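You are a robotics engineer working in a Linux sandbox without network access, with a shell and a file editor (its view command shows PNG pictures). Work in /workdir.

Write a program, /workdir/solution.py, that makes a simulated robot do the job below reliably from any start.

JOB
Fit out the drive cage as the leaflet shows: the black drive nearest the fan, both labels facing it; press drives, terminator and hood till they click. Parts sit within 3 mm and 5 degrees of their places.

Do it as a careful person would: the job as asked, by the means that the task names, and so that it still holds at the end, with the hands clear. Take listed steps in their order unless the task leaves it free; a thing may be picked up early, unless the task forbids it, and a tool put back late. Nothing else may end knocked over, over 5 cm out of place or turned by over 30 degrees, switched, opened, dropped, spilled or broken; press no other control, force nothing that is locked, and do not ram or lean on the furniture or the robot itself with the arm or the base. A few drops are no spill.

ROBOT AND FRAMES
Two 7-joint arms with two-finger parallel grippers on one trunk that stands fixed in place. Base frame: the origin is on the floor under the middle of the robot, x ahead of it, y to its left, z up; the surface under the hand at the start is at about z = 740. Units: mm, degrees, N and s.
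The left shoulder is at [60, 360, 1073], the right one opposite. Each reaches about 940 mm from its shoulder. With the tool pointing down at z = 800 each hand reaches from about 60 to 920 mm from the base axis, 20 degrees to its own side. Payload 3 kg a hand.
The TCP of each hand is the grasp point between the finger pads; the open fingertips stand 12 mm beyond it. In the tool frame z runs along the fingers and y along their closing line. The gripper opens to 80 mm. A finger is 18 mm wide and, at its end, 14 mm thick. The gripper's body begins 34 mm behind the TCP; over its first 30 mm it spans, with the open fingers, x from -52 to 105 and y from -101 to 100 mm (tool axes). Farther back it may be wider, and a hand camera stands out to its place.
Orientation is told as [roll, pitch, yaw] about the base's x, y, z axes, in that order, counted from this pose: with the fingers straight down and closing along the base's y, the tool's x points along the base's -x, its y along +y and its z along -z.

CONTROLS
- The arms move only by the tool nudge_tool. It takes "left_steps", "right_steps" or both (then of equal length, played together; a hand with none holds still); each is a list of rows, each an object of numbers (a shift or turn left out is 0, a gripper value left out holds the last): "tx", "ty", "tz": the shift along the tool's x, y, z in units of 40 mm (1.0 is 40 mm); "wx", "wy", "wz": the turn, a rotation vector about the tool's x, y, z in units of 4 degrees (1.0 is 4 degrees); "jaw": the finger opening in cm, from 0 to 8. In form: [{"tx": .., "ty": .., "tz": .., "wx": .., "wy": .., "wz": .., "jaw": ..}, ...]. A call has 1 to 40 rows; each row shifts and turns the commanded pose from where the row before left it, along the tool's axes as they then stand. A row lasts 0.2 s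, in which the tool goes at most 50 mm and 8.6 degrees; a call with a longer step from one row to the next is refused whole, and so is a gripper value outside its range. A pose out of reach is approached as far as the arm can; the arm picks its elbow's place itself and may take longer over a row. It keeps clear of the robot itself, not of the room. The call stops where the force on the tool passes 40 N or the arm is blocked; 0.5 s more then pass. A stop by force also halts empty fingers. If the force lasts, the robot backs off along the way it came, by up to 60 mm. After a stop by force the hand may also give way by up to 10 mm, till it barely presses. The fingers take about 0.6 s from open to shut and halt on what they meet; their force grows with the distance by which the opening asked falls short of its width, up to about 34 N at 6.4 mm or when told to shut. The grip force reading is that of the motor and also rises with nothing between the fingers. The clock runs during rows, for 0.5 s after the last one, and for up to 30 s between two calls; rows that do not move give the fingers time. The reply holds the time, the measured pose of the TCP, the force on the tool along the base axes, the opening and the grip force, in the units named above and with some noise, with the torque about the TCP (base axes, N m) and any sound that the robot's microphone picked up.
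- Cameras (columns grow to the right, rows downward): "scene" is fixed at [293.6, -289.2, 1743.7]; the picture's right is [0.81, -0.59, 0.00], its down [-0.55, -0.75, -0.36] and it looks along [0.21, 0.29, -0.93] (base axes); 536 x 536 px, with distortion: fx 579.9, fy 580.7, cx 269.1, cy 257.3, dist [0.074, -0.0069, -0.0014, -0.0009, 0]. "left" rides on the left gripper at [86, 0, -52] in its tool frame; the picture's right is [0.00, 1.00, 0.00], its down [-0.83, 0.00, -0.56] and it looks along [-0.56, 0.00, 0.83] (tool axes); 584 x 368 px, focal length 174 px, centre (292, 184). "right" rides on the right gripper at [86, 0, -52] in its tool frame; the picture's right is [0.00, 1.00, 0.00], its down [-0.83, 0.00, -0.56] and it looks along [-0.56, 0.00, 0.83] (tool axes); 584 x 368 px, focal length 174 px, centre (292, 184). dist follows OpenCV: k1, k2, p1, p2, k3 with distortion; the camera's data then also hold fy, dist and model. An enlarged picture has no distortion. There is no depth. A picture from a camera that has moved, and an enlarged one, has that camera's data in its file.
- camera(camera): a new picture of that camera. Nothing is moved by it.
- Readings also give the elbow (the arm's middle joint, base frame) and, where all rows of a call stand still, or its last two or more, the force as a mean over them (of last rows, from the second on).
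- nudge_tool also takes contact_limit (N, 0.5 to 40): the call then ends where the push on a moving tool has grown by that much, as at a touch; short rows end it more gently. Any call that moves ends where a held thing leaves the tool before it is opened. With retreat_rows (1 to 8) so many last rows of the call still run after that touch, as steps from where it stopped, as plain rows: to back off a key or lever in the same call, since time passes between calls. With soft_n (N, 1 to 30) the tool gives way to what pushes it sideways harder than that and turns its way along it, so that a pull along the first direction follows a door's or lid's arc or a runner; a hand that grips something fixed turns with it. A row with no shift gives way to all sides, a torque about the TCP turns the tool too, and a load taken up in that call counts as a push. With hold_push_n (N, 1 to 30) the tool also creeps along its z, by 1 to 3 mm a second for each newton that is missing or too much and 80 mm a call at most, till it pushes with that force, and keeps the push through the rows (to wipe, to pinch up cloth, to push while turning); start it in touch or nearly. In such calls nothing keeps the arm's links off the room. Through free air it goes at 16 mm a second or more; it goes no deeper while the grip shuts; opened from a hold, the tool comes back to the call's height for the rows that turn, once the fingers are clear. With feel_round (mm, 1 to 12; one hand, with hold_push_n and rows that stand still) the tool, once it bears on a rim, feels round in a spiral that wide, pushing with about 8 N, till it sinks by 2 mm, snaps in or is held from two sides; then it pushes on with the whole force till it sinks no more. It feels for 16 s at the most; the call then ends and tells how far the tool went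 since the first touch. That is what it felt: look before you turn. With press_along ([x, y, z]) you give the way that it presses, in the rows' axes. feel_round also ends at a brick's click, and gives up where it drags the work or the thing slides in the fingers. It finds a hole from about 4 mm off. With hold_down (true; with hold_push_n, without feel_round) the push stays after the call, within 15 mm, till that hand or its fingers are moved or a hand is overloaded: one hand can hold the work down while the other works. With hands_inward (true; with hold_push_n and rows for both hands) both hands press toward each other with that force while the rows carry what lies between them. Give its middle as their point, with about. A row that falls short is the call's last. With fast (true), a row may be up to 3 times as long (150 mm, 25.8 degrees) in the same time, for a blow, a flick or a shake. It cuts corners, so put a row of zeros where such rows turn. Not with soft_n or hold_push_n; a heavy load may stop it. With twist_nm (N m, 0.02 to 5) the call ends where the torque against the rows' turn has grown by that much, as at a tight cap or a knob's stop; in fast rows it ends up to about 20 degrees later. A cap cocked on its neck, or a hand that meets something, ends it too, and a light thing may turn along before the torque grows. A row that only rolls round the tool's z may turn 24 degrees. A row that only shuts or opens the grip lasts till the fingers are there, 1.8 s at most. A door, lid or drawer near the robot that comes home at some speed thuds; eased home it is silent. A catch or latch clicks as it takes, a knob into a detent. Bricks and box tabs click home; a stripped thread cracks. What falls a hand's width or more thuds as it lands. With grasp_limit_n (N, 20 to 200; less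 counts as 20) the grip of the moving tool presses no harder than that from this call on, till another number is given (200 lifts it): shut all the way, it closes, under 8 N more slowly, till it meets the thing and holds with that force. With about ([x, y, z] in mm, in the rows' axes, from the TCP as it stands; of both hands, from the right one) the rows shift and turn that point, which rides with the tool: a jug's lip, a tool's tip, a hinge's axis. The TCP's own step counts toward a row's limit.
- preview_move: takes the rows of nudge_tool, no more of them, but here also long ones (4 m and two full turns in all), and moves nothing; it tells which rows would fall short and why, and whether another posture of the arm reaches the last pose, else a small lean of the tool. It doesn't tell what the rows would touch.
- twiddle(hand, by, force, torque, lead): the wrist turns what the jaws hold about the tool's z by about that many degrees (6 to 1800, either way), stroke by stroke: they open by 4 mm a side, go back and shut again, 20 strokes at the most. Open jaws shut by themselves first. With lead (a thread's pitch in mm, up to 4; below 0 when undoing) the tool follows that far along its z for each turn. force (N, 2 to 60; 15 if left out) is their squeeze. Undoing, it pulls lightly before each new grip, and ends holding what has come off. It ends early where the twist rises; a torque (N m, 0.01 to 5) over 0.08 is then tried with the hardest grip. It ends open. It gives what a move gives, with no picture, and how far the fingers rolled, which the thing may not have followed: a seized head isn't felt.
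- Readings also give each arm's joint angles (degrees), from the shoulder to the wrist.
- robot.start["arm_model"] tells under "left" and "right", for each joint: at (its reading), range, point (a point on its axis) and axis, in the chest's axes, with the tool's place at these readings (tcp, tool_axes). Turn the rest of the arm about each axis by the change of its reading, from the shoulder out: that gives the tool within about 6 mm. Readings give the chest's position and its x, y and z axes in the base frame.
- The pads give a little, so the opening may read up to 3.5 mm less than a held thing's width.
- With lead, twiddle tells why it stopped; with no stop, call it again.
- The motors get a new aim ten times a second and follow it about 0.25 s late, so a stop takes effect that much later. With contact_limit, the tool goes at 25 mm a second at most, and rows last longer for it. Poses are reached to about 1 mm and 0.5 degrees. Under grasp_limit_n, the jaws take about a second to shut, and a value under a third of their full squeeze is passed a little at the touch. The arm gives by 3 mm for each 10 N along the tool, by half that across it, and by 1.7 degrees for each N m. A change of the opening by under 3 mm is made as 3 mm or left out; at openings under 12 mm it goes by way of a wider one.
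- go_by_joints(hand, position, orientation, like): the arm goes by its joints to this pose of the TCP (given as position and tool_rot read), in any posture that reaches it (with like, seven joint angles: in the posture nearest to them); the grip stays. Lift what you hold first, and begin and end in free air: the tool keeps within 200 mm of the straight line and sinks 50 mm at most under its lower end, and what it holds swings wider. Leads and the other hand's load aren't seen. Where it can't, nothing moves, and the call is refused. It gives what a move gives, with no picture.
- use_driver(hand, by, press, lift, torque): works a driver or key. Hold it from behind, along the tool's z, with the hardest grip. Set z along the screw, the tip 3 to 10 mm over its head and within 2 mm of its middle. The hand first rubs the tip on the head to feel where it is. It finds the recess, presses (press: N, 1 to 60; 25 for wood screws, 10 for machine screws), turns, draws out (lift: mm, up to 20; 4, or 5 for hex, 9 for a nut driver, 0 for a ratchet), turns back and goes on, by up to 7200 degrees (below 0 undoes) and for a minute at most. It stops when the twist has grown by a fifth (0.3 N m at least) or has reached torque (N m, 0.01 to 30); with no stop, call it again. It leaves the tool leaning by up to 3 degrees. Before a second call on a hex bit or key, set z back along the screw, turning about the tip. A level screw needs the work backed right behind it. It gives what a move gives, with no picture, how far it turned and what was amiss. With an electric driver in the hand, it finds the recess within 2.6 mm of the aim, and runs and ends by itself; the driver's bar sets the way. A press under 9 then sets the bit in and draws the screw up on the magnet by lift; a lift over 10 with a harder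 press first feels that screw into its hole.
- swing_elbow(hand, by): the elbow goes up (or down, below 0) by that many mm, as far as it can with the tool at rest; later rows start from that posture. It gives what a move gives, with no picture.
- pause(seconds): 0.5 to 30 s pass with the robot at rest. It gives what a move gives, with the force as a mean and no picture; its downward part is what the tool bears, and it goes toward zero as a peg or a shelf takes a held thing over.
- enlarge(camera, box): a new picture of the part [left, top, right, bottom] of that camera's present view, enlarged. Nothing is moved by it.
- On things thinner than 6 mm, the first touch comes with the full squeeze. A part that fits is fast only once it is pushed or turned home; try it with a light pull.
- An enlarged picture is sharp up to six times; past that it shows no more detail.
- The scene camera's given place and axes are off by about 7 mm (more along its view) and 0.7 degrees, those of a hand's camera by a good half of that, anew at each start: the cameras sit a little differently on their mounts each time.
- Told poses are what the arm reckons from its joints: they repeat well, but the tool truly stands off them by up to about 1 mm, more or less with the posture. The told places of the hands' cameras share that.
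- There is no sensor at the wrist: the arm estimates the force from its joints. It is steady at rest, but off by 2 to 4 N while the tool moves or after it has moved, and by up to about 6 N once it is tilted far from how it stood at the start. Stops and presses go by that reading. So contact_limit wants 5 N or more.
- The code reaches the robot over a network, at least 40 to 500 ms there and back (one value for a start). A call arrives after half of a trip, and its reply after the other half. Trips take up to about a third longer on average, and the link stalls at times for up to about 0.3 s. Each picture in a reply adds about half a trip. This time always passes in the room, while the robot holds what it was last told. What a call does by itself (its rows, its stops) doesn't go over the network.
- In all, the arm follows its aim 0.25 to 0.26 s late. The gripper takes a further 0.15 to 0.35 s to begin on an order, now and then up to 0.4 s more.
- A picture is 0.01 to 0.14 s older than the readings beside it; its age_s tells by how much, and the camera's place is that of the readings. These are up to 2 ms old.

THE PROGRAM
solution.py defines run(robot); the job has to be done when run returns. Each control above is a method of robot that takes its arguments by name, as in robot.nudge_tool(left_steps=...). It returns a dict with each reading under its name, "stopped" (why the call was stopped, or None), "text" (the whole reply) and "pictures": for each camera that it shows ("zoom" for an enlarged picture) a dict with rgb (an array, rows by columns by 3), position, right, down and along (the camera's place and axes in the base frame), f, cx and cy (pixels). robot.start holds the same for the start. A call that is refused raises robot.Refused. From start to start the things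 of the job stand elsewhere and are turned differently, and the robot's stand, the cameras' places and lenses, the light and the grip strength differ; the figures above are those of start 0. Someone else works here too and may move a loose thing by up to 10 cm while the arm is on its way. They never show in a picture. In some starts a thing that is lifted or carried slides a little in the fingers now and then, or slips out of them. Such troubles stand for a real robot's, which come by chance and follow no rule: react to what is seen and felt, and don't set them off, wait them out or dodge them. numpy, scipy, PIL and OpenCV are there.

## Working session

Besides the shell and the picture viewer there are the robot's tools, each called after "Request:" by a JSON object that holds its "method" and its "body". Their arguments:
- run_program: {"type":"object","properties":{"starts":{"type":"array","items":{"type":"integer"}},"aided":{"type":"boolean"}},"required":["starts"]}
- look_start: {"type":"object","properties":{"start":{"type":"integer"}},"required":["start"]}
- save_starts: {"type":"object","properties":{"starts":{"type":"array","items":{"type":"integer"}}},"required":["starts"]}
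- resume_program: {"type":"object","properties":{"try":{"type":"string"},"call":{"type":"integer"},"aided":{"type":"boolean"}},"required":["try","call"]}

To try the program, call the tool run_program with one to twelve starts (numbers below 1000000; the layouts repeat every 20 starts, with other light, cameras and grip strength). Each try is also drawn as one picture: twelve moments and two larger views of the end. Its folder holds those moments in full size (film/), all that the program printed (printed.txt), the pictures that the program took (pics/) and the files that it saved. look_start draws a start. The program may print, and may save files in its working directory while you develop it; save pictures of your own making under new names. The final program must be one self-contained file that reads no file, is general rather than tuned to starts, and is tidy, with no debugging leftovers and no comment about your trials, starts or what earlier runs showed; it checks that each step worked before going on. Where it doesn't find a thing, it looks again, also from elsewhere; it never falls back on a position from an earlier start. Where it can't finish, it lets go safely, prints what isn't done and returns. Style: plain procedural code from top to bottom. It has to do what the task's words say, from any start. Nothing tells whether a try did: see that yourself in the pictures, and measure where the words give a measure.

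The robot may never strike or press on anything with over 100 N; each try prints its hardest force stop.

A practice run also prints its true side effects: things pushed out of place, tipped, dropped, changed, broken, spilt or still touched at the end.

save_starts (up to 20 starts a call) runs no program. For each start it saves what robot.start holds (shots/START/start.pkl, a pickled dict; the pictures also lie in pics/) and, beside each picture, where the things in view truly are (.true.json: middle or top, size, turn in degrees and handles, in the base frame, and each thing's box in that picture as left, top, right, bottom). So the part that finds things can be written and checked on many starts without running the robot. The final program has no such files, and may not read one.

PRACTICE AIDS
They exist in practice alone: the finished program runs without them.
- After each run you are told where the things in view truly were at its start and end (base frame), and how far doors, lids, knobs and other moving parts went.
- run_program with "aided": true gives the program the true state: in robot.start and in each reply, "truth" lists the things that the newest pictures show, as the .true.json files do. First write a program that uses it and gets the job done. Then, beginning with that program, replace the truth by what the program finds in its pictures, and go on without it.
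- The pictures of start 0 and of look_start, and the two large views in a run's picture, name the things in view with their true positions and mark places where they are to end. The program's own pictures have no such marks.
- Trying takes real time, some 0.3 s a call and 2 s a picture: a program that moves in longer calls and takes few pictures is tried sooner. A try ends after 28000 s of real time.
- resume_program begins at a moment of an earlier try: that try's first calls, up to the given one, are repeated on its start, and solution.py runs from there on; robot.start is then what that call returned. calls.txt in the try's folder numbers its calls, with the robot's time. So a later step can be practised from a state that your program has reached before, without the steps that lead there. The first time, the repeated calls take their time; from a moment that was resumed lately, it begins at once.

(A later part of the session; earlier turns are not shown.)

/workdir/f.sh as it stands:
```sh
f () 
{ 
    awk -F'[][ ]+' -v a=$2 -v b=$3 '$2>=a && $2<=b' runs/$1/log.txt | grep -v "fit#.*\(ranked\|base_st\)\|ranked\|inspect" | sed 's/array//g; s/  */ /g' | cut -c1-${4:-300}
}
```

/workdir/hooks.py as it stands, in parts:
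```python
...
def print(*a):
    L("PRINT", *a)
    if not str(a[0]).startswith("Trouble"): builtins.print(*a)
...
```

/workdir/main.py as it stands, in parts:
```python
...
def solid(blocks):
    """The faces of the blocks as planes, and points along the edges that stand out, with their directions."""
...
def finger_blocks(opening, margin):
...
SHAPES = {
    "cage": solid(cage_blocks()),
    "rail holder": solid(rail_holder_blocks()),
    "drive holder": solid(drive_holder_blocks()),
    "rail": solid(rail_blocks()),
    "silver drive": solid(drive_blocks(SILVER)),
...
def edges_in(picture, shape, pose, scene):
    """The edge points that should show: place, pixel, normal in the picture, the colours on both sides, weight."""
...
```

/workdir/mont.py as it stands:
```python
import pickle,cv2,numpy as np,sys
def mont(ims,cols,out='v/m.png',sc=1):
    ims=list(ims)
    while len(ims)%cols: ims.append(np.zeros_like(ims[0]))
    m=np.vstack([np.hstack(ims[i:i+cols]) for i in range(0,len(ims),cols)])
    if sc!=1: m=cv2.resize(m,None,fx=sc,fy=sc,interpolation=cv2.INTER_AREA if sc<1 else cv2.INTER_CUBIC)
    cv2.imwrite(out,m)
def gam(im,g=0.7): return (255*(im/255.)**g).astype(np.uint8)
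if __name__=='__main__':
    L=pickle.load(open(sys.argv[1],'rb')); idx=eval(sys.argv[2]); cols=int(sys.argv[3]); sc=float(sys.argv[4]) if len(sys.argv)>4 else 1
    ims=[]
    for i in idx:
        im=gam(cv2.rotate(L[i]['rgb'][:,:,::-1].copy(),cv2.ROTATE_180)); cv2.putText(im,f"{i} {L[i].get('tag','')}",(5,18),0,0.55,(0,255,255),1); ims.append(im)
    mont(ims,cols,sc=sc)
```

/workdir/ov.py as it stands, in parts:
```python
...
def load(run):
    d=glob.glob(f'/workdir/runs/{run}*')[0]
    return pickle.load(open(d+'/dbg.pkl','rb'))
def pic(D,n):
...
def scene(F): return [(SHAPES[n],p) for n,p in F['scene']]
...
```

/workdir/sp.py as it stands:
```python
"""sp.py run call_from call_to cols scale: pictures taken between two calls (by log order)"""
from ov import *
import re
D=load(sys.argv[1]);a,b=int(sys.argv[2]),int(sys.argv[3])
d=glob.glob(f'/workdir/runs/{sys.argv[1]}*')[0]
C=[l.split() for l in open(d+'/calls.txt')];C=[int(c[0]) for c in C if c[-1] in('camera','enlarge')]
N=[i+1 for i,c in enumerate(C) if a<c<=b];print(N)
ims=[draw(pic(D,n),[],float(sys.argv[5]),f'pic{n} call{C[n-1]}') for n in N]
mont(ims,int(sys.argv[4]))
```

Request:
{"method": "run_program", "body": {"starts": [0,1,2,3,5,7], "aided": true}}

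```text
start 0: the program ran to its end; ended at 801 s after 302 calls; force stops 0; side effects: cage silver drive was dropped, not set down; cage black drive was dropped, not set down; cage hood was dropped, not set down; picture: runs/030_start0/film.png
truly, at the start (base frame, mm): drive cage middle [627.0, -92.0, 812.0], turned 69.0 degrees; guide rail middle [594.0, 268.0, 823.0], turned 91.0 degrees; guide rail middle [595.0, 216.0, 823.0], turned 91.0 degrees; guide rail middle [596.0, 164.0, 823.0], turned -89.0 degrees; guide rail middle [597.0, 112.0, 823.0], turned -89.0 degrees; fan cassette middle [507.0, 240.0, 801.0], turned -89.0 degrees; dust filter middle [509.0, 136.0, 801.0], turned -89.0 degrees; silver disk drive middle [657.0, -335.0, 828.0], turned -93.0 degrees; black disk drive middle [598.0, -331.0, 828.0], turned -93.0 degrees; terminator middle [528.0, -429.0, 771.0], turned -93.0 degrees; cage hood middle [508.0, -326.0, 777.0], turned -93.0 degrees; rail holder middle [558.0, 189.0, 762.0], turned -89.0 degrees; drive holder middle [572.0, -360.0, 765.0], turned -93.0 degrees; drive cage leaflet middle [898.0, 25.0, 873.0], turned -92.0 degrees
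truly, at the end (base frame, mm): drive cage middle [627.0, -92.0, 812.0], turned 69.0 degrees; guide rail middle [547.0, -143.0, 833.0], turned -111.0 degrees; guide rail middle [630.0, -64.0, 833.0], turned 69.0 degrees; guide rail middle [583.0, -47.0, 833.0], turned 69.0 degrees; guide rail middle [594.0, -161.0, 833.0], turned -111.0 degrees; fan cassette middle [507.0, 239.0, 801.0], turned -89.0 degrees; dust filter middle [509.0, 135.0, 801.0], turned -89.0 degrees; silver disk drive middle [744.0, -351.0, 780.0], turned -105.0 degrees; black disk drive middle [752.0, -206.0, 753.0], turned 168.0 degrees; terminator middle [528.0, -429.0, 771.0], turned -93.0 degrees; cage hood middle [588.0, -104.0, 904.0], turned -111.0 degrees; drive holder middle [572.0, -360.0, 765.0], turned -93.0 degrees
The cage is fitted out.
real s 845 pics 80 clicks 1

start 1: the program ran to its end; ended at 925 s after 452 calls; force stops 0; side effects: none; picture: runs/030_start1/film.png
truly, at the start (base frame, mm): drive cage middle [674.0, -81.0, 812.0], turned -91.0 degrees; guide rail middle [714.0, 266.0, 823.0], turned 83.0 degrees; guide rail middle [708.0, 215.0, 823.0], turned 83.0 degrees; guide rail middle [701.0, 163.0, 823.0], turned -97.0 degrees; guide rail middle [695.0, 112.0, 823.0], turned -97.0 degrees; fan cassette middle [623.0, 251.0, 801.0], turned -97.0 degrees; dust filter middle [611.0, 148.0, 801.0], turned -97.0 degrees; silver disk drive middle [742.0, -290.0, 828.0], turned -79.0 degrees; black disk drive middle [683.0, -302.0, 828.0], turned -79.0 degrees; terminator middle [640.0, -415.0, 771.0], turned -79.0 degrees; cage hood middle [557.0, -288.0, 775.0], turned -79.0 degrees; drive holder middle [665.0, -336.0, 765.0], turned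 -79.0 degrees; rail holder middle [667.0, 194.0, 762.0], turned -97.0 degrees
truly, at the end (base frame, mm): drive cage middle [674.0, -81.0, 812.0], turned -91.0 degrees; guide rail middle [733.0, -6.0, 833.0], turned 89.0 degrees; guide rail middle [683.0, -5.0, 833.0], turned 89.0 degrees; guide rail middle [681.0, -107.0, 833.0], turned -91.0 degrees; guide rail middle [731.0, -109.0, 833.0], turned -91.0 degrees; fan cassette middle [623.0, 251.0, 801.0], turned -97.0 degrees; dust filter middle [611.0, 148.0, 801.0], turned -97.0 degrees; silver disk drive middle [732.0, -57.0, 830.0], turned -91.0 degrees; black disk drive middle [682.0, -56.0, 830.0], turned -91.0 degrees; terminator middle [640.0, -415.0, 771.0], turned -79.0 degrees; cage hood middle [654.0, 443.0, 802.0], turned 90.0 degrees
The cage is fitted out.
real s 1058 pics 122 clicks 2

start 2: the program ran to its end; ended at 1377 s after 468 calls; force stops 0; side effects: none; picture: runs/030_start2/film.png
truly, at the start (base frame, mm): drive cage middle [693.0, -99.0, 812.0], turned -84.0 degrees; guide rail middle [708.0, 218.0, 823.0], turned 90.0 degrees; guide rail middle [708.0, 166.0, 823.0], turned 90.0 degrees; guide rail middle [708.0, 114.0, 823.0], turned -90.0 degrees; guide rail middle [708.0, 62.0, 823.0], turned -90.0 degrees; fan cassette middle [620.0, 192.0, 801.0], turned -90.0 degrees; dust filter middle [620.0, 88.0, 801.0], turned -90.0 degrees; silver disk drive middle [740.0, -354.0, 828.0], turned -97.0 degrees; black disk drive middle [681.0, -346.0, 828.0], turned -97.0 degrees; terminator middle [605.0, -440.0, 771.0], turned -97.0 degrees; cage hood middle [536.0, -333.0, 777.0], turned 72.0 degrees; rail holder middle [670.0, 140.0, 762.0],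 turned -90.0 degrees; drive holder middle [653.0, -373.0, 765.0], turned -97.0 degrees
truly, at the end (base frame, mm): drive cage middle [694.0, -98.0, 812.0], turned -84.0 degrees; fan cassette middle [620.0, 192.0, 801.0], turned -90.0 degrees; dust filter middle [620.0, 88.0, 801.0], turned -90.0 degrees; silver disk drive middle [626.0, -203.0, 774.0], turned -1.0 degrees; black disk drive middle [796.0, -341.0, 780.0], turned 173.0 degrees; terminator middle [605.0, -440.0, 771.0], turned -97.0 degrees; cage hood middle [723.0, -70.0, 904.0], turned 96.0 degrees
The cage is fitted out.
real s 1514 pics 122 clicks 1

start 3: the program ran to its end; ended at 644 s after 311 calls; force stops 0; side effects: none; picture: runs/030_start3/film.png
truly, at the start (base frame, mm): drive cage middle [727.0, 29.0, 812.0], turned 74.0 degrees; guide rail middle [708.0, 368.0, 823.0], turned 90.0 degrees; guide rail middle [708.0, 316.0, 823.0], turned 90.0 degrees; guide rail middle [708.0, 264.0, 823.0], turned -90.0 degrees; guide rail middle [708.0, 212.0, 823.0], turned -90.0 degrees; fan cassette middle [620.0, 342.0, 801.0], turned -90.0 degrees; dust filter middle [620.0, 238.0, 801.0], turned -90.0 degrees; silver disk drive middle [774.0, -200.0, 828.0], turned -85.0 degrees; black disk drive middle [714.0, -206.0, 828.0], turned -85.0 degrees; terminator middle [660.0, -314.0, 771.0], turned -85.0 degrees; cage hood middle [625.0, -214.0, 777.0], turned -85.0 degrees; drive holder middle [693.0, -238.0, 765.0], turned -85.0 degrees
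truly, at the end (base frame, mm): drive cage middle [727.0, 29.0, 812.0], turned 74.0 degrees; guide rail middle [680.0, 71.0, 833.0], turned 74.0 degrees; guide rail middle [727.0, 57.0, 833.0], turned 74.0 degrees; guide rail middle [699.0, -42.0, 833.0], turned -106.0 degrees; guide rail middle [651.0, -29.0, 833.0], turned -106.0 degrees; fan cassette middle [620.0, 342.0, 801.0], turned -90.0 degrees; dust filter middle [620.0, 238.0, 801.0], turned -90.0 degrees; silver disk drive middle [843.0, -194.0, 783.0], turned -88.0 degrees; black disk drive middle [598.0, -116.0, 760.0], turned -96.0 degrees; terminator middle [660.0, -314.0, 771.0], turned -85.0 degrees; cage hood middle [689.0, 14.0, 904.0], turned 74.0 degrees
The cage is fitted out.
real s 724 pics 83 clicks 1

start 5: the program ran to its end; ended at 432 s after 189 calls; force stops 0; side effects: none; picture: runs/030_start5/film.png
truly, at the start (base frame, mm): drive cage middle [759.0, -144.0, 812.0], turned -12.0 degrees; guide rail middle [753.0, 218.0, 823.0], turned 88.0 degrees; guide rail middle [751.0, 166.0, 823.0], turned 88.0 degrees; guide rail middle [749.0, 114.0, 823.0], turned -92.0 degrees; guide rail middle [747.0, 62.0, 823.0], turned -92.0 degrees; fan cassette middle [664.0, 196.0, 801.0], turned -92.0 degrees; dust filter middle [660.0, 92.0, 801.0], turned -92.0 degrees; silver disk drive middle [806.0, -376.0, 828.0], turned -86.0 degrees; black disk drive middle [747.0, -380.0, 828.0], turned -86.0 degrees; terminator middle [690.0, -487.0, 771.0], turned -86.0 degrees; cage hood middle [629.0, -379.0, 777.0], turned 105.0 degrees; rail holder middle [712.0, 142.0, 762.0], turned -92.0 degrees; drive holder middle [725.0, -412.0, 765.0], turned -86.0 degrees
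truly, at the end (base frame, mm): drive cage middle [760.0, -144.0, 812.0], turned -12.0 degrees; guide rail middle [697.0, -73.0, 833.0], turned 168.0 degrees; guide rail middle [686.0, -121.0, 833.0], turned 167.0 degrees; guide rail middle [798.0, -94.0, 833.0], turned -12.0 degrees; guide rail middle [786.0, -143.0, 833.0], turned -12.0 degrees; fan cassette middle [664.0, 196.0, 801.0], turned -92.0 degrees; dust filter middle [660.0, 92.0, 801.0], turned -92.0 degrees; silver disk drive middle [748.0, -71.0, 927.0], turned -10.0 degrees; black disk drive middle [747.0, -380.0, 828.0], turned -86.0 degrees; terminator middle [690.0, -487.0, 771.0], turned -86.0 degrees; cage hood middle [629.0, -379.0, 777.0], turned 105.0 degrees
The cage is fitted out.
real s 754 pics 55 clicks 0

start 7: the program ran to its end; ended at 945 s after 352 calls; force stops 0; side effects: cage black drive was dropped, not set down; cage silver drive was dropped, not set down; cage hood was dropped, not set down; picture: runs/030_start7/film.png
truly, at the start (base frame, mm): drive cage middle [580.0, -42.0, 812.0], turned -99.0 degrees; guide rail middle [608.0, 318.0, 823.0], turned 90.0 degrees; guide rail middle [608.0, 266.0, 823.0], turned 90.0 degrees; guide rail middle [608.0, 214.0, 823.0], turned -90.0 degrees; guide rail middle [608.0, 162.0, 823.0], turned -90.0 degrees; fan cassette middle [481.0, 262.0, 801.0], turned 102.0 degrees; dust filter middle [520.0, 188.0, 801.0], turned -90.0 degrees; silver disk drive middle [663.0, -272.0, 828.0], turned -85.0 degrees; black disk drive middle [604.0, -277.0, 828.0], turned -85.0 degrees; terminator middle [549.0, -384.0, 771.0], turned -85.0 degrees; cage hood middle [458.0, -262.0, 775.0], turned 175.0 degrees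; drive holder middle [582.0, -309.0, 765.0], turned -85.0 degrees; rail holder middle [570.0, 240.0, 762.0], turned -90.0 degrees; drive cage leaflet middle [920.0, -82.0, 873.0], turned -93.0 degrees
truly, at the end (base frame, mm): drive cage middle [580.0, -42.0, 812.0], turned -99.0 degrees; guide rail middle [599.0, 32.0, 833.0], turned 81.0 degrees; guide rail middle [648.0, 25.0, 833.0], turned 81.0 degrees; guide rail middle [583.0, -69.0, 833.0], turned -99.0 degrees; guide rail middle [633.0, -77.0, 833.0], turned -99.0 degrees; fan cassette middle [481.0, 262.0, 801.0], turned 102.0 degrees; dust filter middle [520.0, 188.0, 801.0], turned -90.0 degrees; silver disk drive middle [666.0, -297.0, 833.0], turned -85.0 degrees; black disk drive middle [472.0, -117.0, 772.0], turned -141.0 degrees; terminator middle [549.0, -384.0, 771.0], turned -85.0 degrees; cage hood middle [554.0, -149.0, 801.0], turned 139.0 degrees; drive holder middle [582.0, -309.0, 765.0], turned -85.0 degrees
The cage is fitted out.
real s 1116 pics 106 clicks 0
```

```bash
cd /workdir; python3 lg.py 030 0.3 | grep -v "rail [1-4]: . sink[ 0-9.-]* ok$" | grep -v "cal\[" | cut -c1-900
```

```text
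## 030_start0 [302   801] PRINT real s 845 pics 80 clicks 1
[156] silver drive: R DROP *thud !168[ the silver drive slipped out of the fingers]
[168] silver drive: <seek silver drive@168> !192[ the silver drive was not found] GIVEUP
[192] black drive: R DROP !202[ the black drive slipped out of the fingers]
[202] black drive: <seek black drive@202> found:err [ 1.69 0.8 -1.02] tilt 90/90 at [ 773. -196. 752.] zrow [-0. 1. 0.01] NOWAY dragged <seek black drive@229> found:err [ 1.52 1.04 -1.2 ] tilt 89/90 at [ 754. -205. 752.] zrow [0. 1. 0.01] NOWAY !240[ no arm can bring the black drive to its place] GIVEUP
[240] hood: R DROP !254[ the hood slipped out of the fingers]
[254] hood: <seek hood@254> found:err [ 0.79 0.06 -0.22] tilt 2/2 at [ 534. -238. 776.] zrow [0.04 0. 1. ] R sink 1.4pppp *snappppp z0.22 ok
## 030_start1 [452   925] PRINT real s 1058 pics 122 clicks 2
[148] silver drive: R DROP !159[ the silver drive slipped out of the fingers]
[159] silver drive: <seek silver drive@159> found:err [ 0.66 1.06 -0.12] tilt 0/0 at [ 742. -289. 828.] zrow [ 0. -0. 1.] R sink 1.5ppppp *snappppp z-0.04 ok
[196] black drive: R DROP *thud !207[ the black drive slipped out of the fingers]
[207] black drive: <seek black drive@207> found:err [ 0.46 0.95 -0.4 ] tilt 0/0 at [ 683. -301. 828.] zrow [-0. 0. 1.] R sink 1.4ppppp *snappppp z-0.1 ok
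[248] hood: R DROP !265[ the hood slipped out of the fingers]
[265] hood: <seek hood@265> found:err [-0.21 0.38 -0.35] tilt 180/180 at [ 507. -249. 767.] zrow [ 0. -0. -1.] {c11.8 w3 sk[0,0,-3] [24,66] None} L sink 1.6p <seek hood@307> found:err [-1.4 -0.38 0.01] tilt 90/90 at [652. 446. 802.] zrow [-1. -0. -0.] {c6.4 w12 sk[0,0,0] [50,40] 'cage'} L #136:base:cage=0.28 <discover cage@331> #137:disc:set=0.15 !340[ the cage was not found] <put_back left@340> sink 0.2p
[355] hood: <seek hood@355> found:err [-0.85 -0.05 0.31] tilt 90/90 at [652. 445. 802.] zrow [-1. -0. -0.] {c6.4 w12 sk[0,0,0] [50,40] 'cage'} L <discover cage@379> #152:disc:set=0.17 !388[ the cage was not found] <put_back left@388> sink -0.0p
[401] hood: <seek hood@401> found:err [-1.27 -0.01 -0.33] tilt 90/90 at [653. 444. 802.] zrow [ 1. 0. -0.] {c6.4 w12 sk[-0,0,-0] [50,40] 'cage'} L <discover cage@425> #168:disc:set=0.17 !435[ the cage was not found] <put_back left@435> sink 0.1p GIVEUP
## 030_start2 [468  1376] PRINT real s 1514 pics 122 clicks 1
[161] silver drive: R DROP *thud !172[ the silver drive slipped out of the fingers]
[172] silver drive: <seek silver drive@172> found:err [ 0.83 -0.77 0.57] tilt 73/73 at [ 689. -214. 784.] zrow [ 0.08 -0.95 0.29] NOWAY dragged <seek silver drive@195> found:err [ 0.51 -0.87 -0.54] tilt 88/89 at [ 691. -213. 771.] zrow [ 0.19 -0.98 0.03] NOWAY dragged <seek silver drive@217> found:err [ 0.9 -0.12 -0.31] tilt 96/96 at [ 670. -210. 773.] zrow [ 0.02 -0.99 -0.1 ] NOWAY dragged <seek silver drive@237> found:err [ 0.65 -0.72 0.13] tilt 96/97 at [ 654. -207. 773.] zrow [ 0.03 -0.99 -0.11] NOWAY dragged <seek silver drive@268> found:err [ 0.85 -0.41 -0.72] tilt 96/97 at [ 645. -206. 773.] zrow [ 0.03 -0.99 -0.11] NOWAY dragged <seek silver drive@299> found:err [ 0.41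 0.1 -0.18] tilt 97/98 at [ 631. -202. 774.] zrow [ 0.01 -0.99 -0.12] NOWAY dragged !321[ the silver drive does not sit in its place] GIVEUP
[321] black drive: R DROP *thud !335[ the black drive slipped out of the fingers]
[335] black drive: <seek black drive@335> found:err [ 0.36 -0.47 -0.63] tilt 90/90 at [ 794. -339. 780.] zrow [ 0.59 -0.81 0. ] {c10.0 w26 sk[-17,0,0] [54,1] None} !357[ the fingers met something beside the black drive] GIVEUP
[357] hood: R DROP !373[ the hood slipped out of the fingers]
[373] hood: <seek hood@373> found:err [-0.12 0.34 0.7 ] tilt 92/92 at [ 731. -210. 801.] zrow [-0.11 -0.99 -0.04] {c15.7 w34 sk[0,0,0] [42,55] None} R sink 0.7p <seek hood@414> found:err [-0.32 -0.32 -0.14] tilt 90/90 at [619. 332. 802.] zrow [ 1. 0. -0.] {c7.3 w12 sk[-0,0,-0] [50,40] 'cage'} L sink 1.2pppppp *snappppp z-0.19 ok
## 030_start3 [311   644] PRINT real s 724 pics 83 clicks 1
[151] silver drive: R DROP *thud !164[ the silver drive slipped out of the fingers]
[164] silver drive: <seek silver drive@164> found:err [-0.14 -1.65 -0.14] tilt 111/112 at [ 842. -193. 783.] zrow [ 0.03 -0.93 -0.37] NOWAY dragged <seek silver drive@203> !224[ the silver drive was not found] GIVEUP
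[224] black drive: !!235[stopped in row 15 (right hand): the held thing left the tool; the commanded pose is now the measured one ] !235[ the black drive slipped out of the fingers]
[235] black drive: <seek black drive@235> found:err [-0.1 -1.3 0.71] tilt 0/0 at [ 714. -207. 829.] zrow [0. 0. 1.] R DROP *thud !253[ the black drive slipped out of the fingers] GIVEUP
[253] hood: R DROP !269[ the hood slipped out of the fingers]
[269] hood: <seek hood@269> found:err [-0.21 -1.05 -0.18] tilt 0/0 at [689. 13. 905.] zrow [-0. -0. 1.] L sink 1.1pppp *snappppp z-0.2 ok
## 030_start5 [189   432] PRINT real s 754 pics 55 clicks 0
[81] rail 2: L sink 125.2 sink -0.0 ok
[160] silver drive: R DROP !171[ the silver drive slipped out of the fingers]
[171] silver drive: <seek silver drive@171> found:err [-0.35 0.74 -0.08] tilt 58/58 at [748. -70. 927.] zrow [ 0.73 -0.42 0.54] NOWAY !187[ no arm can bring the silver drive to its place] GIVEUP
[187] black drive: NOWAY !187[ no arm can bring the black drive to its place]
[187] black drive: NOWAY !187[ no arm can bring the black drive to its place] GIVEUP
[187] hood: NOWAY !187[ no arm can bring the hood to its place]
[187] hood: NOWAY !187[ no arm can bring the hood to its place]
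[187] hood: NOWAY !187[ no arm can bring the hood to its place]
[187] hood: NOWAY !187[ no arm can bring the hood to its place] GIVEUP
## 030_start7 [352   945] PRINT real s 1116 pics 106 clicks 0
[157] silver drive: R DROP *thud !171[ the silver drive slipped out of the fingers]
[171] silver drive: <seek silver drive@171> !194[ the silver drive was not found] GIVEUP
[194] black drive: R DROP *thud !207[ the black drive slipped out of the fingers]
[207] black drive: <seek black drive@207> found:err [-0.05 -0.79 -1.38] tilt 94/94 at [ 504. -151. 770.] zrow [-0.25 0.97 -0.06] NOWAY dragged <seek black drive@226> found:err [ 0.04 -0.95 -1.42] tilt 99/99 at [ 488. -133. 774.] zrow [-0.19 0.97 -0.15] NOWAY dragged <seek black drive@247> !286[ the black drive was not found] GIVEUP
[286] hood: R DROP *thud !302[ the hood slipped out of the fingers]
[302] hood: <seek hood@302> found:err [-0.3 -0.71 -0.23] tilt 24/24 at [ 542. -162. 799.] zrow [-0.4 -0.04 0.92] {c26.7 w34 sk[18,0,-30] [74,53] None} !330[ the fingers missed the hood]
[330] hood: <seek hood@330> found:err [-0.1 -1.13 -0.55] tilt 26/27 at [ 554. -150. 800.] zrow [0.44 0.03 0.9 ] NOWAY !343[ no arm can bring the hood to its place]
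[343] hood: <seek hood@343> found:err [-0.09 -1.23 -0.47] tilt 26/27 at [ 554. -150. 801.] zrow [0.44 0.03 0.9 ] NOWAY !351[ no arm can bring the hood to its place] GIVEUP
```

```bash
cd /workdir && . ./f.sh; grep "^\[3[23][0-9]" runs/030_start1/log.txt | sed 's/array//g; s/  */ /g' | cut -c1-200 | head -30; OMP_NUM_THREADS=1 python3 sp.py 030_start1 325 340 3 0.8
```

```text
[322 646] fit#131 check_part hood pic85 f=363 share=0.67 d= [ 0.85 -0.22 0.03 -0.09 -0.01 -0.06]
[322 646] fit#132 check_part hood pic85 f=363 share=0.87 d= [ 0.38 -0.58 0.83 -0.31 -0.24 -0.06]
[326 652] way_up -> [-0. 0. 1.]
[329 659] pick -> ('left', 'w', 12.7, 'F', [-1.2, -0.6, -2.2], ([ 0.11, 0. , 52.16, 0. , -39.79, 0. ]), 'sag', 1, [0, 33, 6, 111, -63, 64, -40])
[331 664] fit#133 measure hood pic86 f=174 share=0.94 d= [-0.54 0.04 0.31 -0.02 -0.19 -0.32]
[331 664] fit#134 measure hood pic86 f=174 share=0.94 d= [-0.54 0.04 0.31 -0.02 -0.19 -0.32]
[331 664] fit#135 measure hood pic86 f=174 share=0.94 d= [-0.54 0.04 0.31 -0.02 -0.19 -0.32]
[331 664] fit#136 base_stands cage pic86 f=174 share=0.28 d= [-1.98 -5.38 -0.41 -0.11 -0.05 -3.69]
[331 664] discover cage
[333 668] best_match -> ('set', 6, ([923.51, -66.28, 731.09, 0.57, -0.1 , 50.36]), 0.37)
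[335 673] best_match -> ('set', 6, ([903.42, -67.89, 735.51, -1. , -0.29, 45.96]), 0.5)
[336 673] fit#137 discover set pic89 f=759 share=0.15 d= [-2.03 -5.59 5.6 -0.32 -0.41 -0.33]
[338 678] best_match -> ('set', 6, ([ 928.81, -131.76, 740.62, 0.28, 0.18, 75.94]), 0.28)
[86, 87, 88, 89, 90, 91]
```

View /workdir/v/m.png

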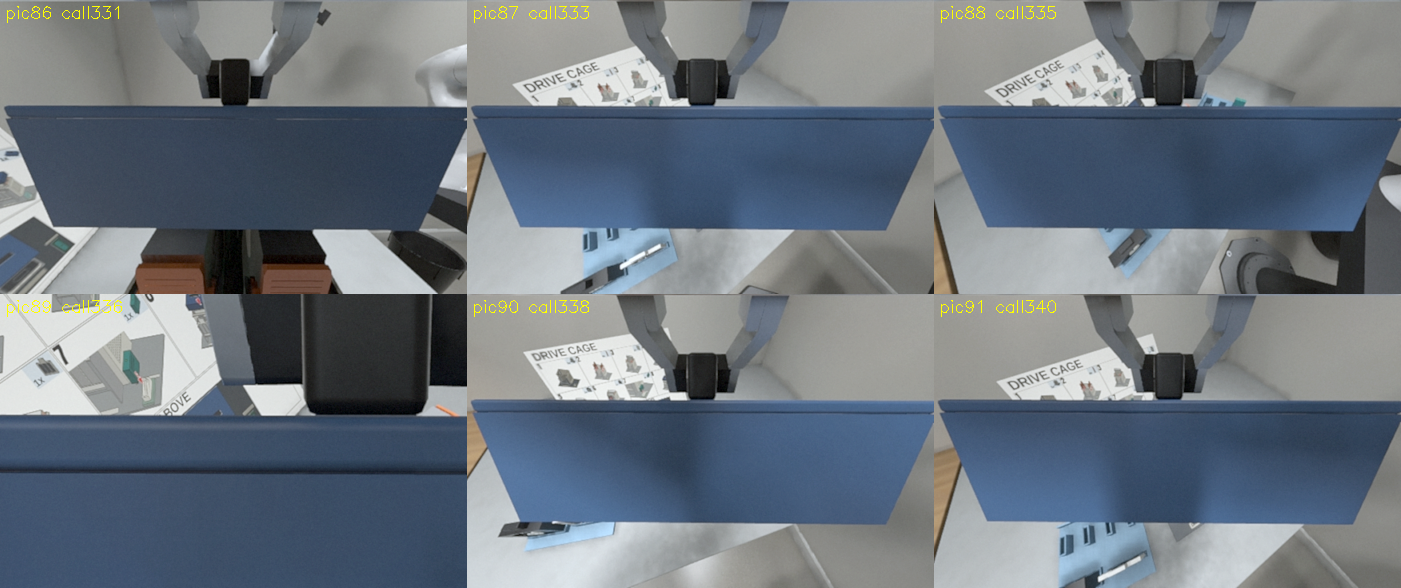

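```bash
cd /workdir && cat > vis.py <<'EOF'
from ov import *
import os
for run in sys.argv[1:]:
  for d in sorted(glob.glob(f'/workdir/runs/{run}*')):
    if not os.path.exists(d+'/dbg.pkl'): continue
    try: D=load(d.split('/')[-1])
    except Exception: continue
    out=[]
    for i,F in enumerate(D['fits']):
        if F['who']=='base_stands':
            p=D['pics'][F['pics'][0]]
            P=dict(p,screen=[(solid(finger_blocks(max(p['width'],0),2)),p['tool'])])
            w=edges_in(P,SHAPES[F['name']],F['guess'],scene(F))[4].sum()
            prev=D['fits'][i-1]
            out.append((round(w),round(float(F['share']),2),F['name'][:5],prev['name'][:5] if prev['pics']==F['pics'] else '-',i))
    print(d[-11:],sorted(out)[:4],'| low share',sorted(out,key=lambda o:o[1])[:2])
EOF
OMP_NUM_THREADS=1 python3 vis.py 028 030_start1 030_start2
```

```text
028_start80 [] | low share []
028_start81 [(85, 0.75, 'cage', '-', 171), (113, 0.49, 'cage', 'hood', 170), (120, 0.57, 'cage', 'hood', 166), (193, 0.72, 'cage', 'termi', 154)] | low share [(113, 0.49, 'cage', 'hood', 170), (264, 0.54, 'cage', 'silve', 88)]
028_start82 [(89, 0.69, 'cage', '-', 178), (95, 0.61, 'cage', 'hood', 177), (114, 0.61, 'cage', 'hood', 173), (195, 0.76, 'cage', 'termi', 161)] | low share [(551, 0.56, 'cage', 'rail', 78), (455, 0.59, 'cage', 'rail', 74)]
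028_start83 [(41, 0.64, 'cage', '-', 123), (89, 0.82, 'cage', '-', 184), (102, 0.71, 'cage', 'fan', 122), (141, 0.69, 'cage', 'hood', 183)] | low share [(390, 0.59, 'cage', 'rail', 64), (336, 0.63, 'cage', 'rail', 60)]
028_start84 [(96, 0.79, 'cage', '-', 183), (129, 0.75, 'cage', '-', 51), (130, 0.67, 'cage', 'hood', 182), (136, 0.69, 'cage', 'hood', 178)] | low share [(403, 0.49, 'cage', 'rail', 64), (365, 0.55, 'cage', 'rail', 60)]
028_start85 [(49, 0.74, 'cage', '-', 181), (105, 0.6, 'cage', 'hood', 180), (109, 0.56, 'cage', 'hood', 176), (176, 0.67, 'cage', 'termi', 164)] | low share [(429, 0.5, 'cage', 'rail', 64), (362, 0.52, 'cage', 'rail', 60)]
028_start86 [(32, 0.59, 'cage', '-', 127), (88, 0.7, 'cage', '-', 175), (109, 0.63, 'cage', 'hood', 170), (112, 0.66, 'cage', 'hood', 174)] | low share [(394, 0.56, 'cage', 'rail', 64), (32, 0.59, 'cage', '-', 127)]
028_start88 [(72, 0.8, 'cage', '-', 171), (83, 0.76, 'cage', 'hood', 170), (104, 0.65, 'cage', 'hood', 166), (198, 0.81, 'cage', 'termi', 154)] | low share [(528, 0.54, 'cage', 'rail', 50), (428, 0.57, 'cage', '-', 51)]
028_start89 [(51, 0.76, 'cage', '-', 181), (63, 0.81, 'cage', 'hood', 176), (68, 0.83, 'cage', 'hood', 180), (168, 0.76, 'cage', '-', 51)] | low share [(573, 0.48, 'cage', 'rail', 50), (472, 0.54, 'cage', 'rail', 46)]
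028_start90 [(83, 0.73, 'cage', '-', 171), (135, 0.6, 'cage', 'hood', 170), (157, 0.62, 'cage', 'hood', 166), (181, 0.79, 'drive', '-', 158)] | low share [(135, 0.6, 'cage', 'hood', 170), (409, 0.62, 'cage', 'rail', 78)]
028_start91 [(88, 0.81, 'cage', '-', 177), (118, 0.72, 'cage', 'hood', 176), (122, 0.7, 'cage', 'hood', 172), (172, 0.73, 'cage', '-', 161)] | low share [(418, 0.56, 'cage', 'rail', 64), (441, 0.58, 'cage', 'rail', 74)]
/030_start1 [(43, 0.33, 'cage', 'hood', 166), (50, 0.28, 'cage', 'hood', 136), (68, 0.32, 'cage', 'hood', 151), (236, 0.67, 'cage', 'black', 106)] | low share [(50, 0.28, 'cage', 'hood', 136), (68, 0.32, 'cage', 'hood', 151)]
/030_start2 [(24, 0.72, 'cage', '-', 119), (170, 0.55, 'cage', 'hood', 118), (252, 0.57, 'cage', 'hood', 114), (291, 0.75, 'drive', '-', 82)] | low share [(170, 0.55, 'cage', 'hood', 118), (361, 0.56, 'cage', '-', 37)]
```

```bash
cd /workdir && grep -H "held thing left" runs/0*/log.txt | sed 's/  */ /g; s/(.* hand): the held.*//' | cut -c1-170
```

```text
runs/013_start7/log.txt:[147 262] nudge right 20 15 F [0.8, 1.3, -0.2] w 0.0 z 935.3 !!stopped in row 16 
runs/015_start12/log.txt:[367 677] nudge right 27 F [2.6, 1.8, -1.9] w 0.0 z 968.9 !!stopped in row 6 
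runs/015_start7/log.txt:[134 221] nudge left 15 F [0.4, -2.1, -0.5] w 0.0 z 1068.7 !!stopped in row 15 
runs/016_start23/log.txt:[277 551] nudge right 23 F [-0.4, -1.0, 0.9] w 0.0 z 959.3 !!stopped in row 23 
runs/016_start26/log.txt:[ 87 147] nudge left 40 7 F [1.2, -1.5, 2.3] w 0.0 z 956.5 !!stopped in row 22 
runs/016_start26/log.txt:[339 613] nudge right 20 F [0.8, 0.8, -0.6] w 0.0 z 978.4 !!stopped in row 7 
runs/016_start28/log.txt:[190 344] nudge right 20 15 F [-0.4, -0.6, 0.8] w 0.0 z 925.1 !!stopped in row 12 
runs/016_start29/log.txt:[ 83 143] nudge left 24 F [-0.1, 0.9, -1.5] w 0.0 z 1069.2 !!stopped in row 23 
runs/019_start41/log.txt:[ 68 108] nudge left 16 F [-0.6, 0.3, -0.1] w 0.0 z 1068.4 !!stopped in row 15 
runs/019_start43/log.txt:[ 62 97] nudge left 17 F [2.0, 1.9, -2.3] w 0.0 z 1067.9 !!stopped in row 17 
runs/019_start45/log.txt:[233 430] nudge right 13 F [-0.8, -0.1, 1.7] w 23.1 z 952.1 !!stopped in row 7 
runs/019_start53/log.txt:[ 84 147] nudge left 30 F [-1.3, 0.7, -0.8] w 0.0 z 1067.6 !!stopped in row 28 
runs/019_start53/log.txt:[136 240] nudge left 30 F [-2.3, -0.2, 2.7] w 0.0 z 1069.1 !!stopped in row 21 
runs/019_start54/log.txt:[249 458] nudge left 26 F [-0.2, 2.4, 0.3] w 0.0 z 1022.9 !!stopped in row 17 
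runs/020_start66/log.txt:[104 188] nudge left 20 F [1.7, 0.3, 1.4] w 0.0 z 1070.1 !!stopped in row 17 
runs/020_start69/log.txt:[ 58 100] nudge left 24 F [-0.4, -0.4, -0.4] w 0.0 z 1068.2 !!stopped in row 11 
runs/023_start40/log.txt:[645 1427] nudge left 20 15 F [2.1, -0.1, -1.2] w 0.0 z 799.7 !!stopped in row 18 
runs/027_start42/log.txt:[ 59 953] nudge right 20 15 F [0.5, -0.8, -1.5] w 22.4 z 776.5 !!stopped in row 8 
runs/027_start42/log.txt:[138 1210] nudge right 20 15 F [0.7, -0.3, 0.3] w 0.0 z 772.4 !!stopped in row 8 
runs/028_start82/log.txt:[313 626] nudge right 16 F [-0.8, 0.0, -0.4] w 0.0 z 908.9 !!stopped in row 4 
runs/028_start84/log.txt:[317 614] nudge right 40 8 F [0.3, -1.2, 2.0] w 37.6 z 872.0 !!stopped in row 24 
runs/028_start84/log.txt:[387 766] nudge right 15 F [-0.9, -1.0, 0.1] w 0.0 z 897.9 !!stopped in row 3 
runs/028_start85/log.txt:[188 347] nudge right 40 14 F [-0.2, -1.0, -1.0] w 0.0 z 948.3 !!stopped in row 14 
runs/028_start87/log.txt:[323 609] nudge right 40 8 F [-0.6, -0.8, 0.3] w 37.6 z 878.4 !!stopped in row 23 
runs/029_start80/log.txt:[1367 4180] nudge left 29 F [0.6, 5.0, 1.7] w 0.0 z 1035.0 !!stopped in row 20 
runs/029_start87/log.txt:[801 1909] nudge left 40 8 F [-0.7, 2.2, -1.4] w 0.0 z 871.2 !!stopped in row 34 
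runs/029_start87/log.txt:[954 2385] nudge left 21 F [-0.7, 4.2, 0.3] w 0.0 z 993.9 !!stopped in row 13 
runs/029_start96/log.txt:[173 396] nudge left 28 F [-1.8, 2.1, -0.4] w 0.0 z 1070.3 !!stopped in row 21 
runs/029_start96/log.txt:[640 1438] nudge left 15 F [-1.8, 0.6, -1.0] w 25.2 z 955.2 !!stopped in row 15 
runs/029_start96/log.txt:[773 1793] nudge right 20 15 F [-3.0, -1.4, -2.0] w 18.9 z 784.5 !!stopped in row 12 
runs/029_start98/log.txt:[118 228] nudge left 40 7 F [0.8, 2.1, 2.8] w 0.0 z 1011.3 !!stopped in row 11 
runs/030_start3/log.txt:[235 486] nudge right 20 15 F [0.1, -0.1, -0.4] w 0.0 z 935.2 !!stopped in row 15 
```

```bash
cd /workdir && g(){ awk -F'[][ ]+' -v a=$2 -v b=$3 '$2>=a && $2<=b' runs/$1/log.txt | grep "ranked\|inspect\|seek" | sed 's/array//g; s/  */ /g; s/ at \[[^)]*)/)/g' | cut -c1-200; }; g 030_start0 168 192; g 030_start7 171 194; g 030_start3 203 224;  g 030_start7 247 286; echo; g 029_start97 526 560
```

```text
[168 375] seek silver drive
[170 379] ranked -> (11, [(0.39, 'err [-13.76 158.52 44.99] tilt 8/108), (0.29, 'err [-175.25 172.43 44.44] tilt 1/108 at '), (0.28, 'err [-173.51 171.78 44.43] tilt 2/108 at '), (0.23, 'err [ 2.78 12
[174 390] ranked -> (19, [(0.31, 'err [-66.74 173.83 41.32] tilt 1/108), (0.29, 'err [ 96.92 244.9 -22.99] tilt 94/108), (0.25, 'err [ 94.67 249.92 -21.9 ] tilt 91/108), (0.23, 'err [ 91.8 247.74 -21.
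[182 420] ranked -> (3, [(0.2, 'err [-58.46 173.43 39.53] tilt 6/108), (0.12, 'err [-17.16 158.8 20.66] tilt 85/108), (-0.1, 'err [-27.45 161.21 44.82] tilt 84/108)])
[182 420] ranked -> (4, [(0.19, 'err [-58.49 173.48 39.59] tilt 5/108), (0.15, 'err [-58.43 173.41 39.91] tilt 5/108), (0.05, 'err [-60.08 171.52 32.65] tilt 174/108), (-0.05, 'err [-58.79 173.78 37.7
[182 420] inspect -> False
[192 450] ranked -> (23, [(0.28, 'err [ 95.96 243.95 -19.05] tilt 97/108), (0.25, 'err [10.26 -7.8 22.07] tilt 87/108), (0.18, 'err [ 98.28 243.95 -24.3 ] tilt 84/108), (0.17, 'err [ 98.44 243.56 -25.
[192 450] TROUBLE in seek the silver drive was not found
[171 319] seek silver drive
[173 322] ranked -> (11, [(0.37, 'err [-156.3 364.51 -4.72] tilt 6/49), (0.26, 'err [-64.87 192.78 -9.71] tilt 3/49), (0.26, 'err [-100.98 195.29 -4.04] tilt 1/49), (0.2, 'err [-155.99 359.63 4.66] ti
[177 331] ranked -> (20, [(0.35, 'err [183.26 84.33 -74.26] tilt 89/49), (0.35, 'err [184.28 78.13 -76.24] tilt 90/49), (0.3, 'err [187.38 84.28 -70.99] tilt 89/49), (0.25, 'err [-2.86 20.1 8.58] tilt
[184 356] ranked -> (3, [(0.21, 'err [182.13 81.78 -76.63] tilt 91/49), (-0.04, 'err [212.71 44.69 35.34] tilt 59/49), (-0.08, 'err [206.96 42.98 1.64] tilt 48/49)])
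[184 356] ranked -> (4, [(0.21, 'err [182.11 81.8 -76.65] tilt 91/49), (0.21, 'err [182.44 81.26 -77.19] tilt 89/49), (0.16, 'err [181.83 82.19 -74.77] tilt 89/49), (0.16, 'err [182.18 81.71 -75.37] t
[184 356] inspect -> False
[194 380] ranked -> (16, [(0.14, 'err [ 89.56 138.64 -19.44] tilt 4/49), (0.13, 'err [33.83 11.59 4.09] tilt 74/49), (0.12, 'err [121.7 120.55 -15.34] tilt 7/49), (0.1, 'err [ 7.06 24.76 21.36] tilt 6
[194 380] TROUBLE in seek the silver drive was not found
[203 397] seek silver drive
[206 405] ranked -> (5, [(0.19, 'err [15.67 69.56 40.93] tilt 3/112), (0.16, 'err [-94.56 -25.03 43.96] tilt 5/112), (0.14, 'err [ -16.75 -121.29 3.93] tilt 109/112 a'), (0.11, 'err [-84.65 -68.02 40.
[211 415] ranked -> (18, [(0.25, 'err [120.54 76.02 -24.88] tilt 89/112), (0.22, 'err [-169.42 -157.33 37.22] tilt 2/112 at '), (0.21, 'err [23.82 42.27 6.45] tilt 88/112), (0.14, 'err [ 76.57 -29.79 
[217 433] ranked -> (21, [(0.34, 'err [119.8 75.6 -24.42] tilt 89/112), (0.32, 'err [119.68 76.12 -23.44] tilt 87/112), (0.26, 'err [119.44 82.77 -22.55] tilt 93/112), (0.25, 'err [120.1 75.56 -24.53]
[224 462] ranked -> (3, [(0.27, 'err [126.71 76.13 -16.18] tilt 88/112), (0.12, 'err [72.83 33.27 -4.72] tilt 107/112), (-0.1, 'err [ 83.99 38.43 -19.57] tilt 87/112)])
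[224 462] ranked -> (4, [(0.27, 'err [127.23 76.42 -16.61] tilt 88/112), (0.26, 'err [127.61 75.42 -16.89] tilt 91/112), (0.21, 'err [127.53 76.7 -16.78] tilt 88/112), (0.2, 'err [126.97 75.46 -16.27]
[224 462] inspect -> False
[224 462] TROUBLE in seek the silver drive was not found
[247 578] seek black drive
[250 582] ranked -> (9, [(0.36, 'err [ 271.84 -104.85 43.6 ] tilt 7/100 at '), (0.3, 'err [266.56 -92.59 48.63] tilt 6/100), (0.15, 'err [ 86.32 -142.44 48.06] tilt 6/100 at '), (0.11, 'err [ -2.33 17
[254 592] ranked -> (15, [(0.21, 'err [95.6 19.89 59.57] tilt 0/100), (0.18, 'err [124.27 16.4 57.94] tilt 1/100), (0.17, 'err [ 89.59 -34.18 49.35] tilt 0/100), (0.16, 'err [ 90.74 -34.14 49.49] tilt
[265 623] ranked -> (14, [(0.51, 'err [-238.21 209.1 32.28] tilt 123/100 a'), (0.35, 'err [-267.3 128.8 3.15] tilt 94/100 at'), (0.14, 'err [-14.51 -27.51 47.42] tilt 2/100), (0.11, 'err [ 1.75 -83.53
[274 661] ranked -> (3, [(0.06, 'err [-235.09 210.71 33.99] tilt 124/100 a'), (-0.2, 'err [-198.81 208.32 244.92] tilt 85/100 at'), (-0.2, 'err [-228.72 177.63 282.6 ] tilt 97/100 at')])
[274 661] ranked -> (4, [(0.07, 'err [-236.55 209.48 34.8 ] tilt 58/100 at'), (0.06, 'err [-234.63 210.74 34.49] tilt 124/100 a'), (0.06, 'err [-236.09 209.53 35.15] tilt 58/100 at'), (0.06, 'err [-23
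[274 661] inspect -> False
[286 686] ranked -> (3, [(0.08, 'err [-241.32 89.53 190.96] tilt 63/100 at'), (-0.05, 'err [-273.51 131.71 -3.45] tilt 95/100 at'), (-0.06, 'err [-216.42 136.74 161.28] tilt 84/100 at')])
[286 686] ranked -> (4, [(0.08, 'err [-241.17 91.28 193.22] tilt 63/100 at'), (0.08, 'err [-233.83 92.6 186.97] tilt 118/100 a'), (0.07, 'err [-234.1 87.49 189.58] tilt 57/100 at'), (0.07, 'err [-234.
[286 686] inspect -> False
[286 686] TROUBLE in seek the black drive was not found

[526 1118] seek filter
[528 1120] ranked -> (11, [(0.62, 'err [ -12.42 -445.26 17.23] tilt 19/90 at '), (0.62, 'err [ -12.37 -445.57 16.91] tilt 19/90 at '), (0.24, 'err [ -20.2 -433.57 18.04] tilt 7/90), (0.23, 'err [ -20.
[534 1135] ranked -> (3, [(0.13, 'err [ -14.19 -446.03 13.79] tilt 18/90 at '), (-0.02, 'err [ -12.47 -455.77 -19.58] tilt 94/90 at '), (-0.13, 'err [ -8.49 -430.04 -36.6 ] tilt 92/90 at ')])
[534 1135] ranked -> (4, [(0.16, 'err [ -15.55 -447.55 16.54] tilt 18/90 at '), (0.16, 'err [ -15.54 -447.48 16.56] tilt 18/90 at '), (0.16, 'err [ -12.04 -446.84 13.13] tilt 160/90 at'), (0.15, 'err 
[534 1135] inspect -> False
[538 1151] ranked -> (18, [(0.31, 'err [ 7.67 -391.87 10.1 ] tilt 1/90), (0.31, 'err [ -17.06 -467.53 14.78] tilt 16/90 at '), (0.3, 'err [ -10.64 -495.75 23.45] tilt 10/90 at '), (0.28, 'err [ 38.26 
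[547 1179] ranked -> (3, [(0.14, 'err [ 11.57 -394.93 14.19] tilt 2/90), (-0.1, 'err [ 51.16 -370.7 182.37] tilt 119/90 at'), (-0.17, 'err [ 16.31 -356.54 -38.78] tilt 91/90 at ')])
[547 1179] ranked -> (4, [(0.25, 'err [ 11.11 -393.7 12.42] tilt 175/90 at'), (0.25, 'err [ 11.12 -393.68 12.49] tilt 175/90 at'), (0.08, 'err [ 11.49 -394.95 14.21] tilt 2/90), (0.08, 'err [ 11.5 -39
[547 1179] inspect -> False
[559 1206] ranked -> (3, [(0.15, 'err [ -18.78 -469.79 12.44] tilt 17/90 at '), (-0.06, 'err [ 28.31 -496.75 181.79] tilt 100/90 at'), (-0.16, 'err [ 26.15 -484.51 188.83] tilt 36/90 at ')])
[559 1206] ranked -> (4, [(0.24, 'err [ -16. -470.58 14.69] tilt 159/90 at'), (0.24, 'err [ -15.95 -470.59 14.56] tilt 159/90 at'), (0.23, 'err [ -15.82 -470.73 14.25] tilt 21/90 at '), (0.18, 'err [ 
[559 1206] inspect -> False
```

```bash
cd /workdir && cat > mm.sh <<'EOF'
# mm.sh cols scale run a b [run a b ...]
c=$1; s=$2; shift 2; i=0; L=""
while [ $# -gt 0 ]; do OMP_NUM_THREADS=1 python3 sp.py $1 $2 $3 $c $s; cp v/m.png v/m$i.png; L="$L v/m$i.png"; i=$((i+1)); shift 3; done
python3 -c "
import cv2,numpy as np,sys
a=[cv2.imread(f) for f in sys.argv[1:]];w=max(i.shape[1] for i in a)
cv2.imwrite('/workdir/v/m.png',np.vstack([np.pad(i,((0,0),(0,w-i.shape[1]),(0,0))) for i in a]))" $L
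EOF
bash mm.sh 3 0.85 030_start0 168 176 030_start7 171 179 030_start3 203 210 030_start7 247 256
```

```text
[45, 46, 47, 48]
[53, 54, 55, 56]
[57, 58]
[76, 77, 78]
```

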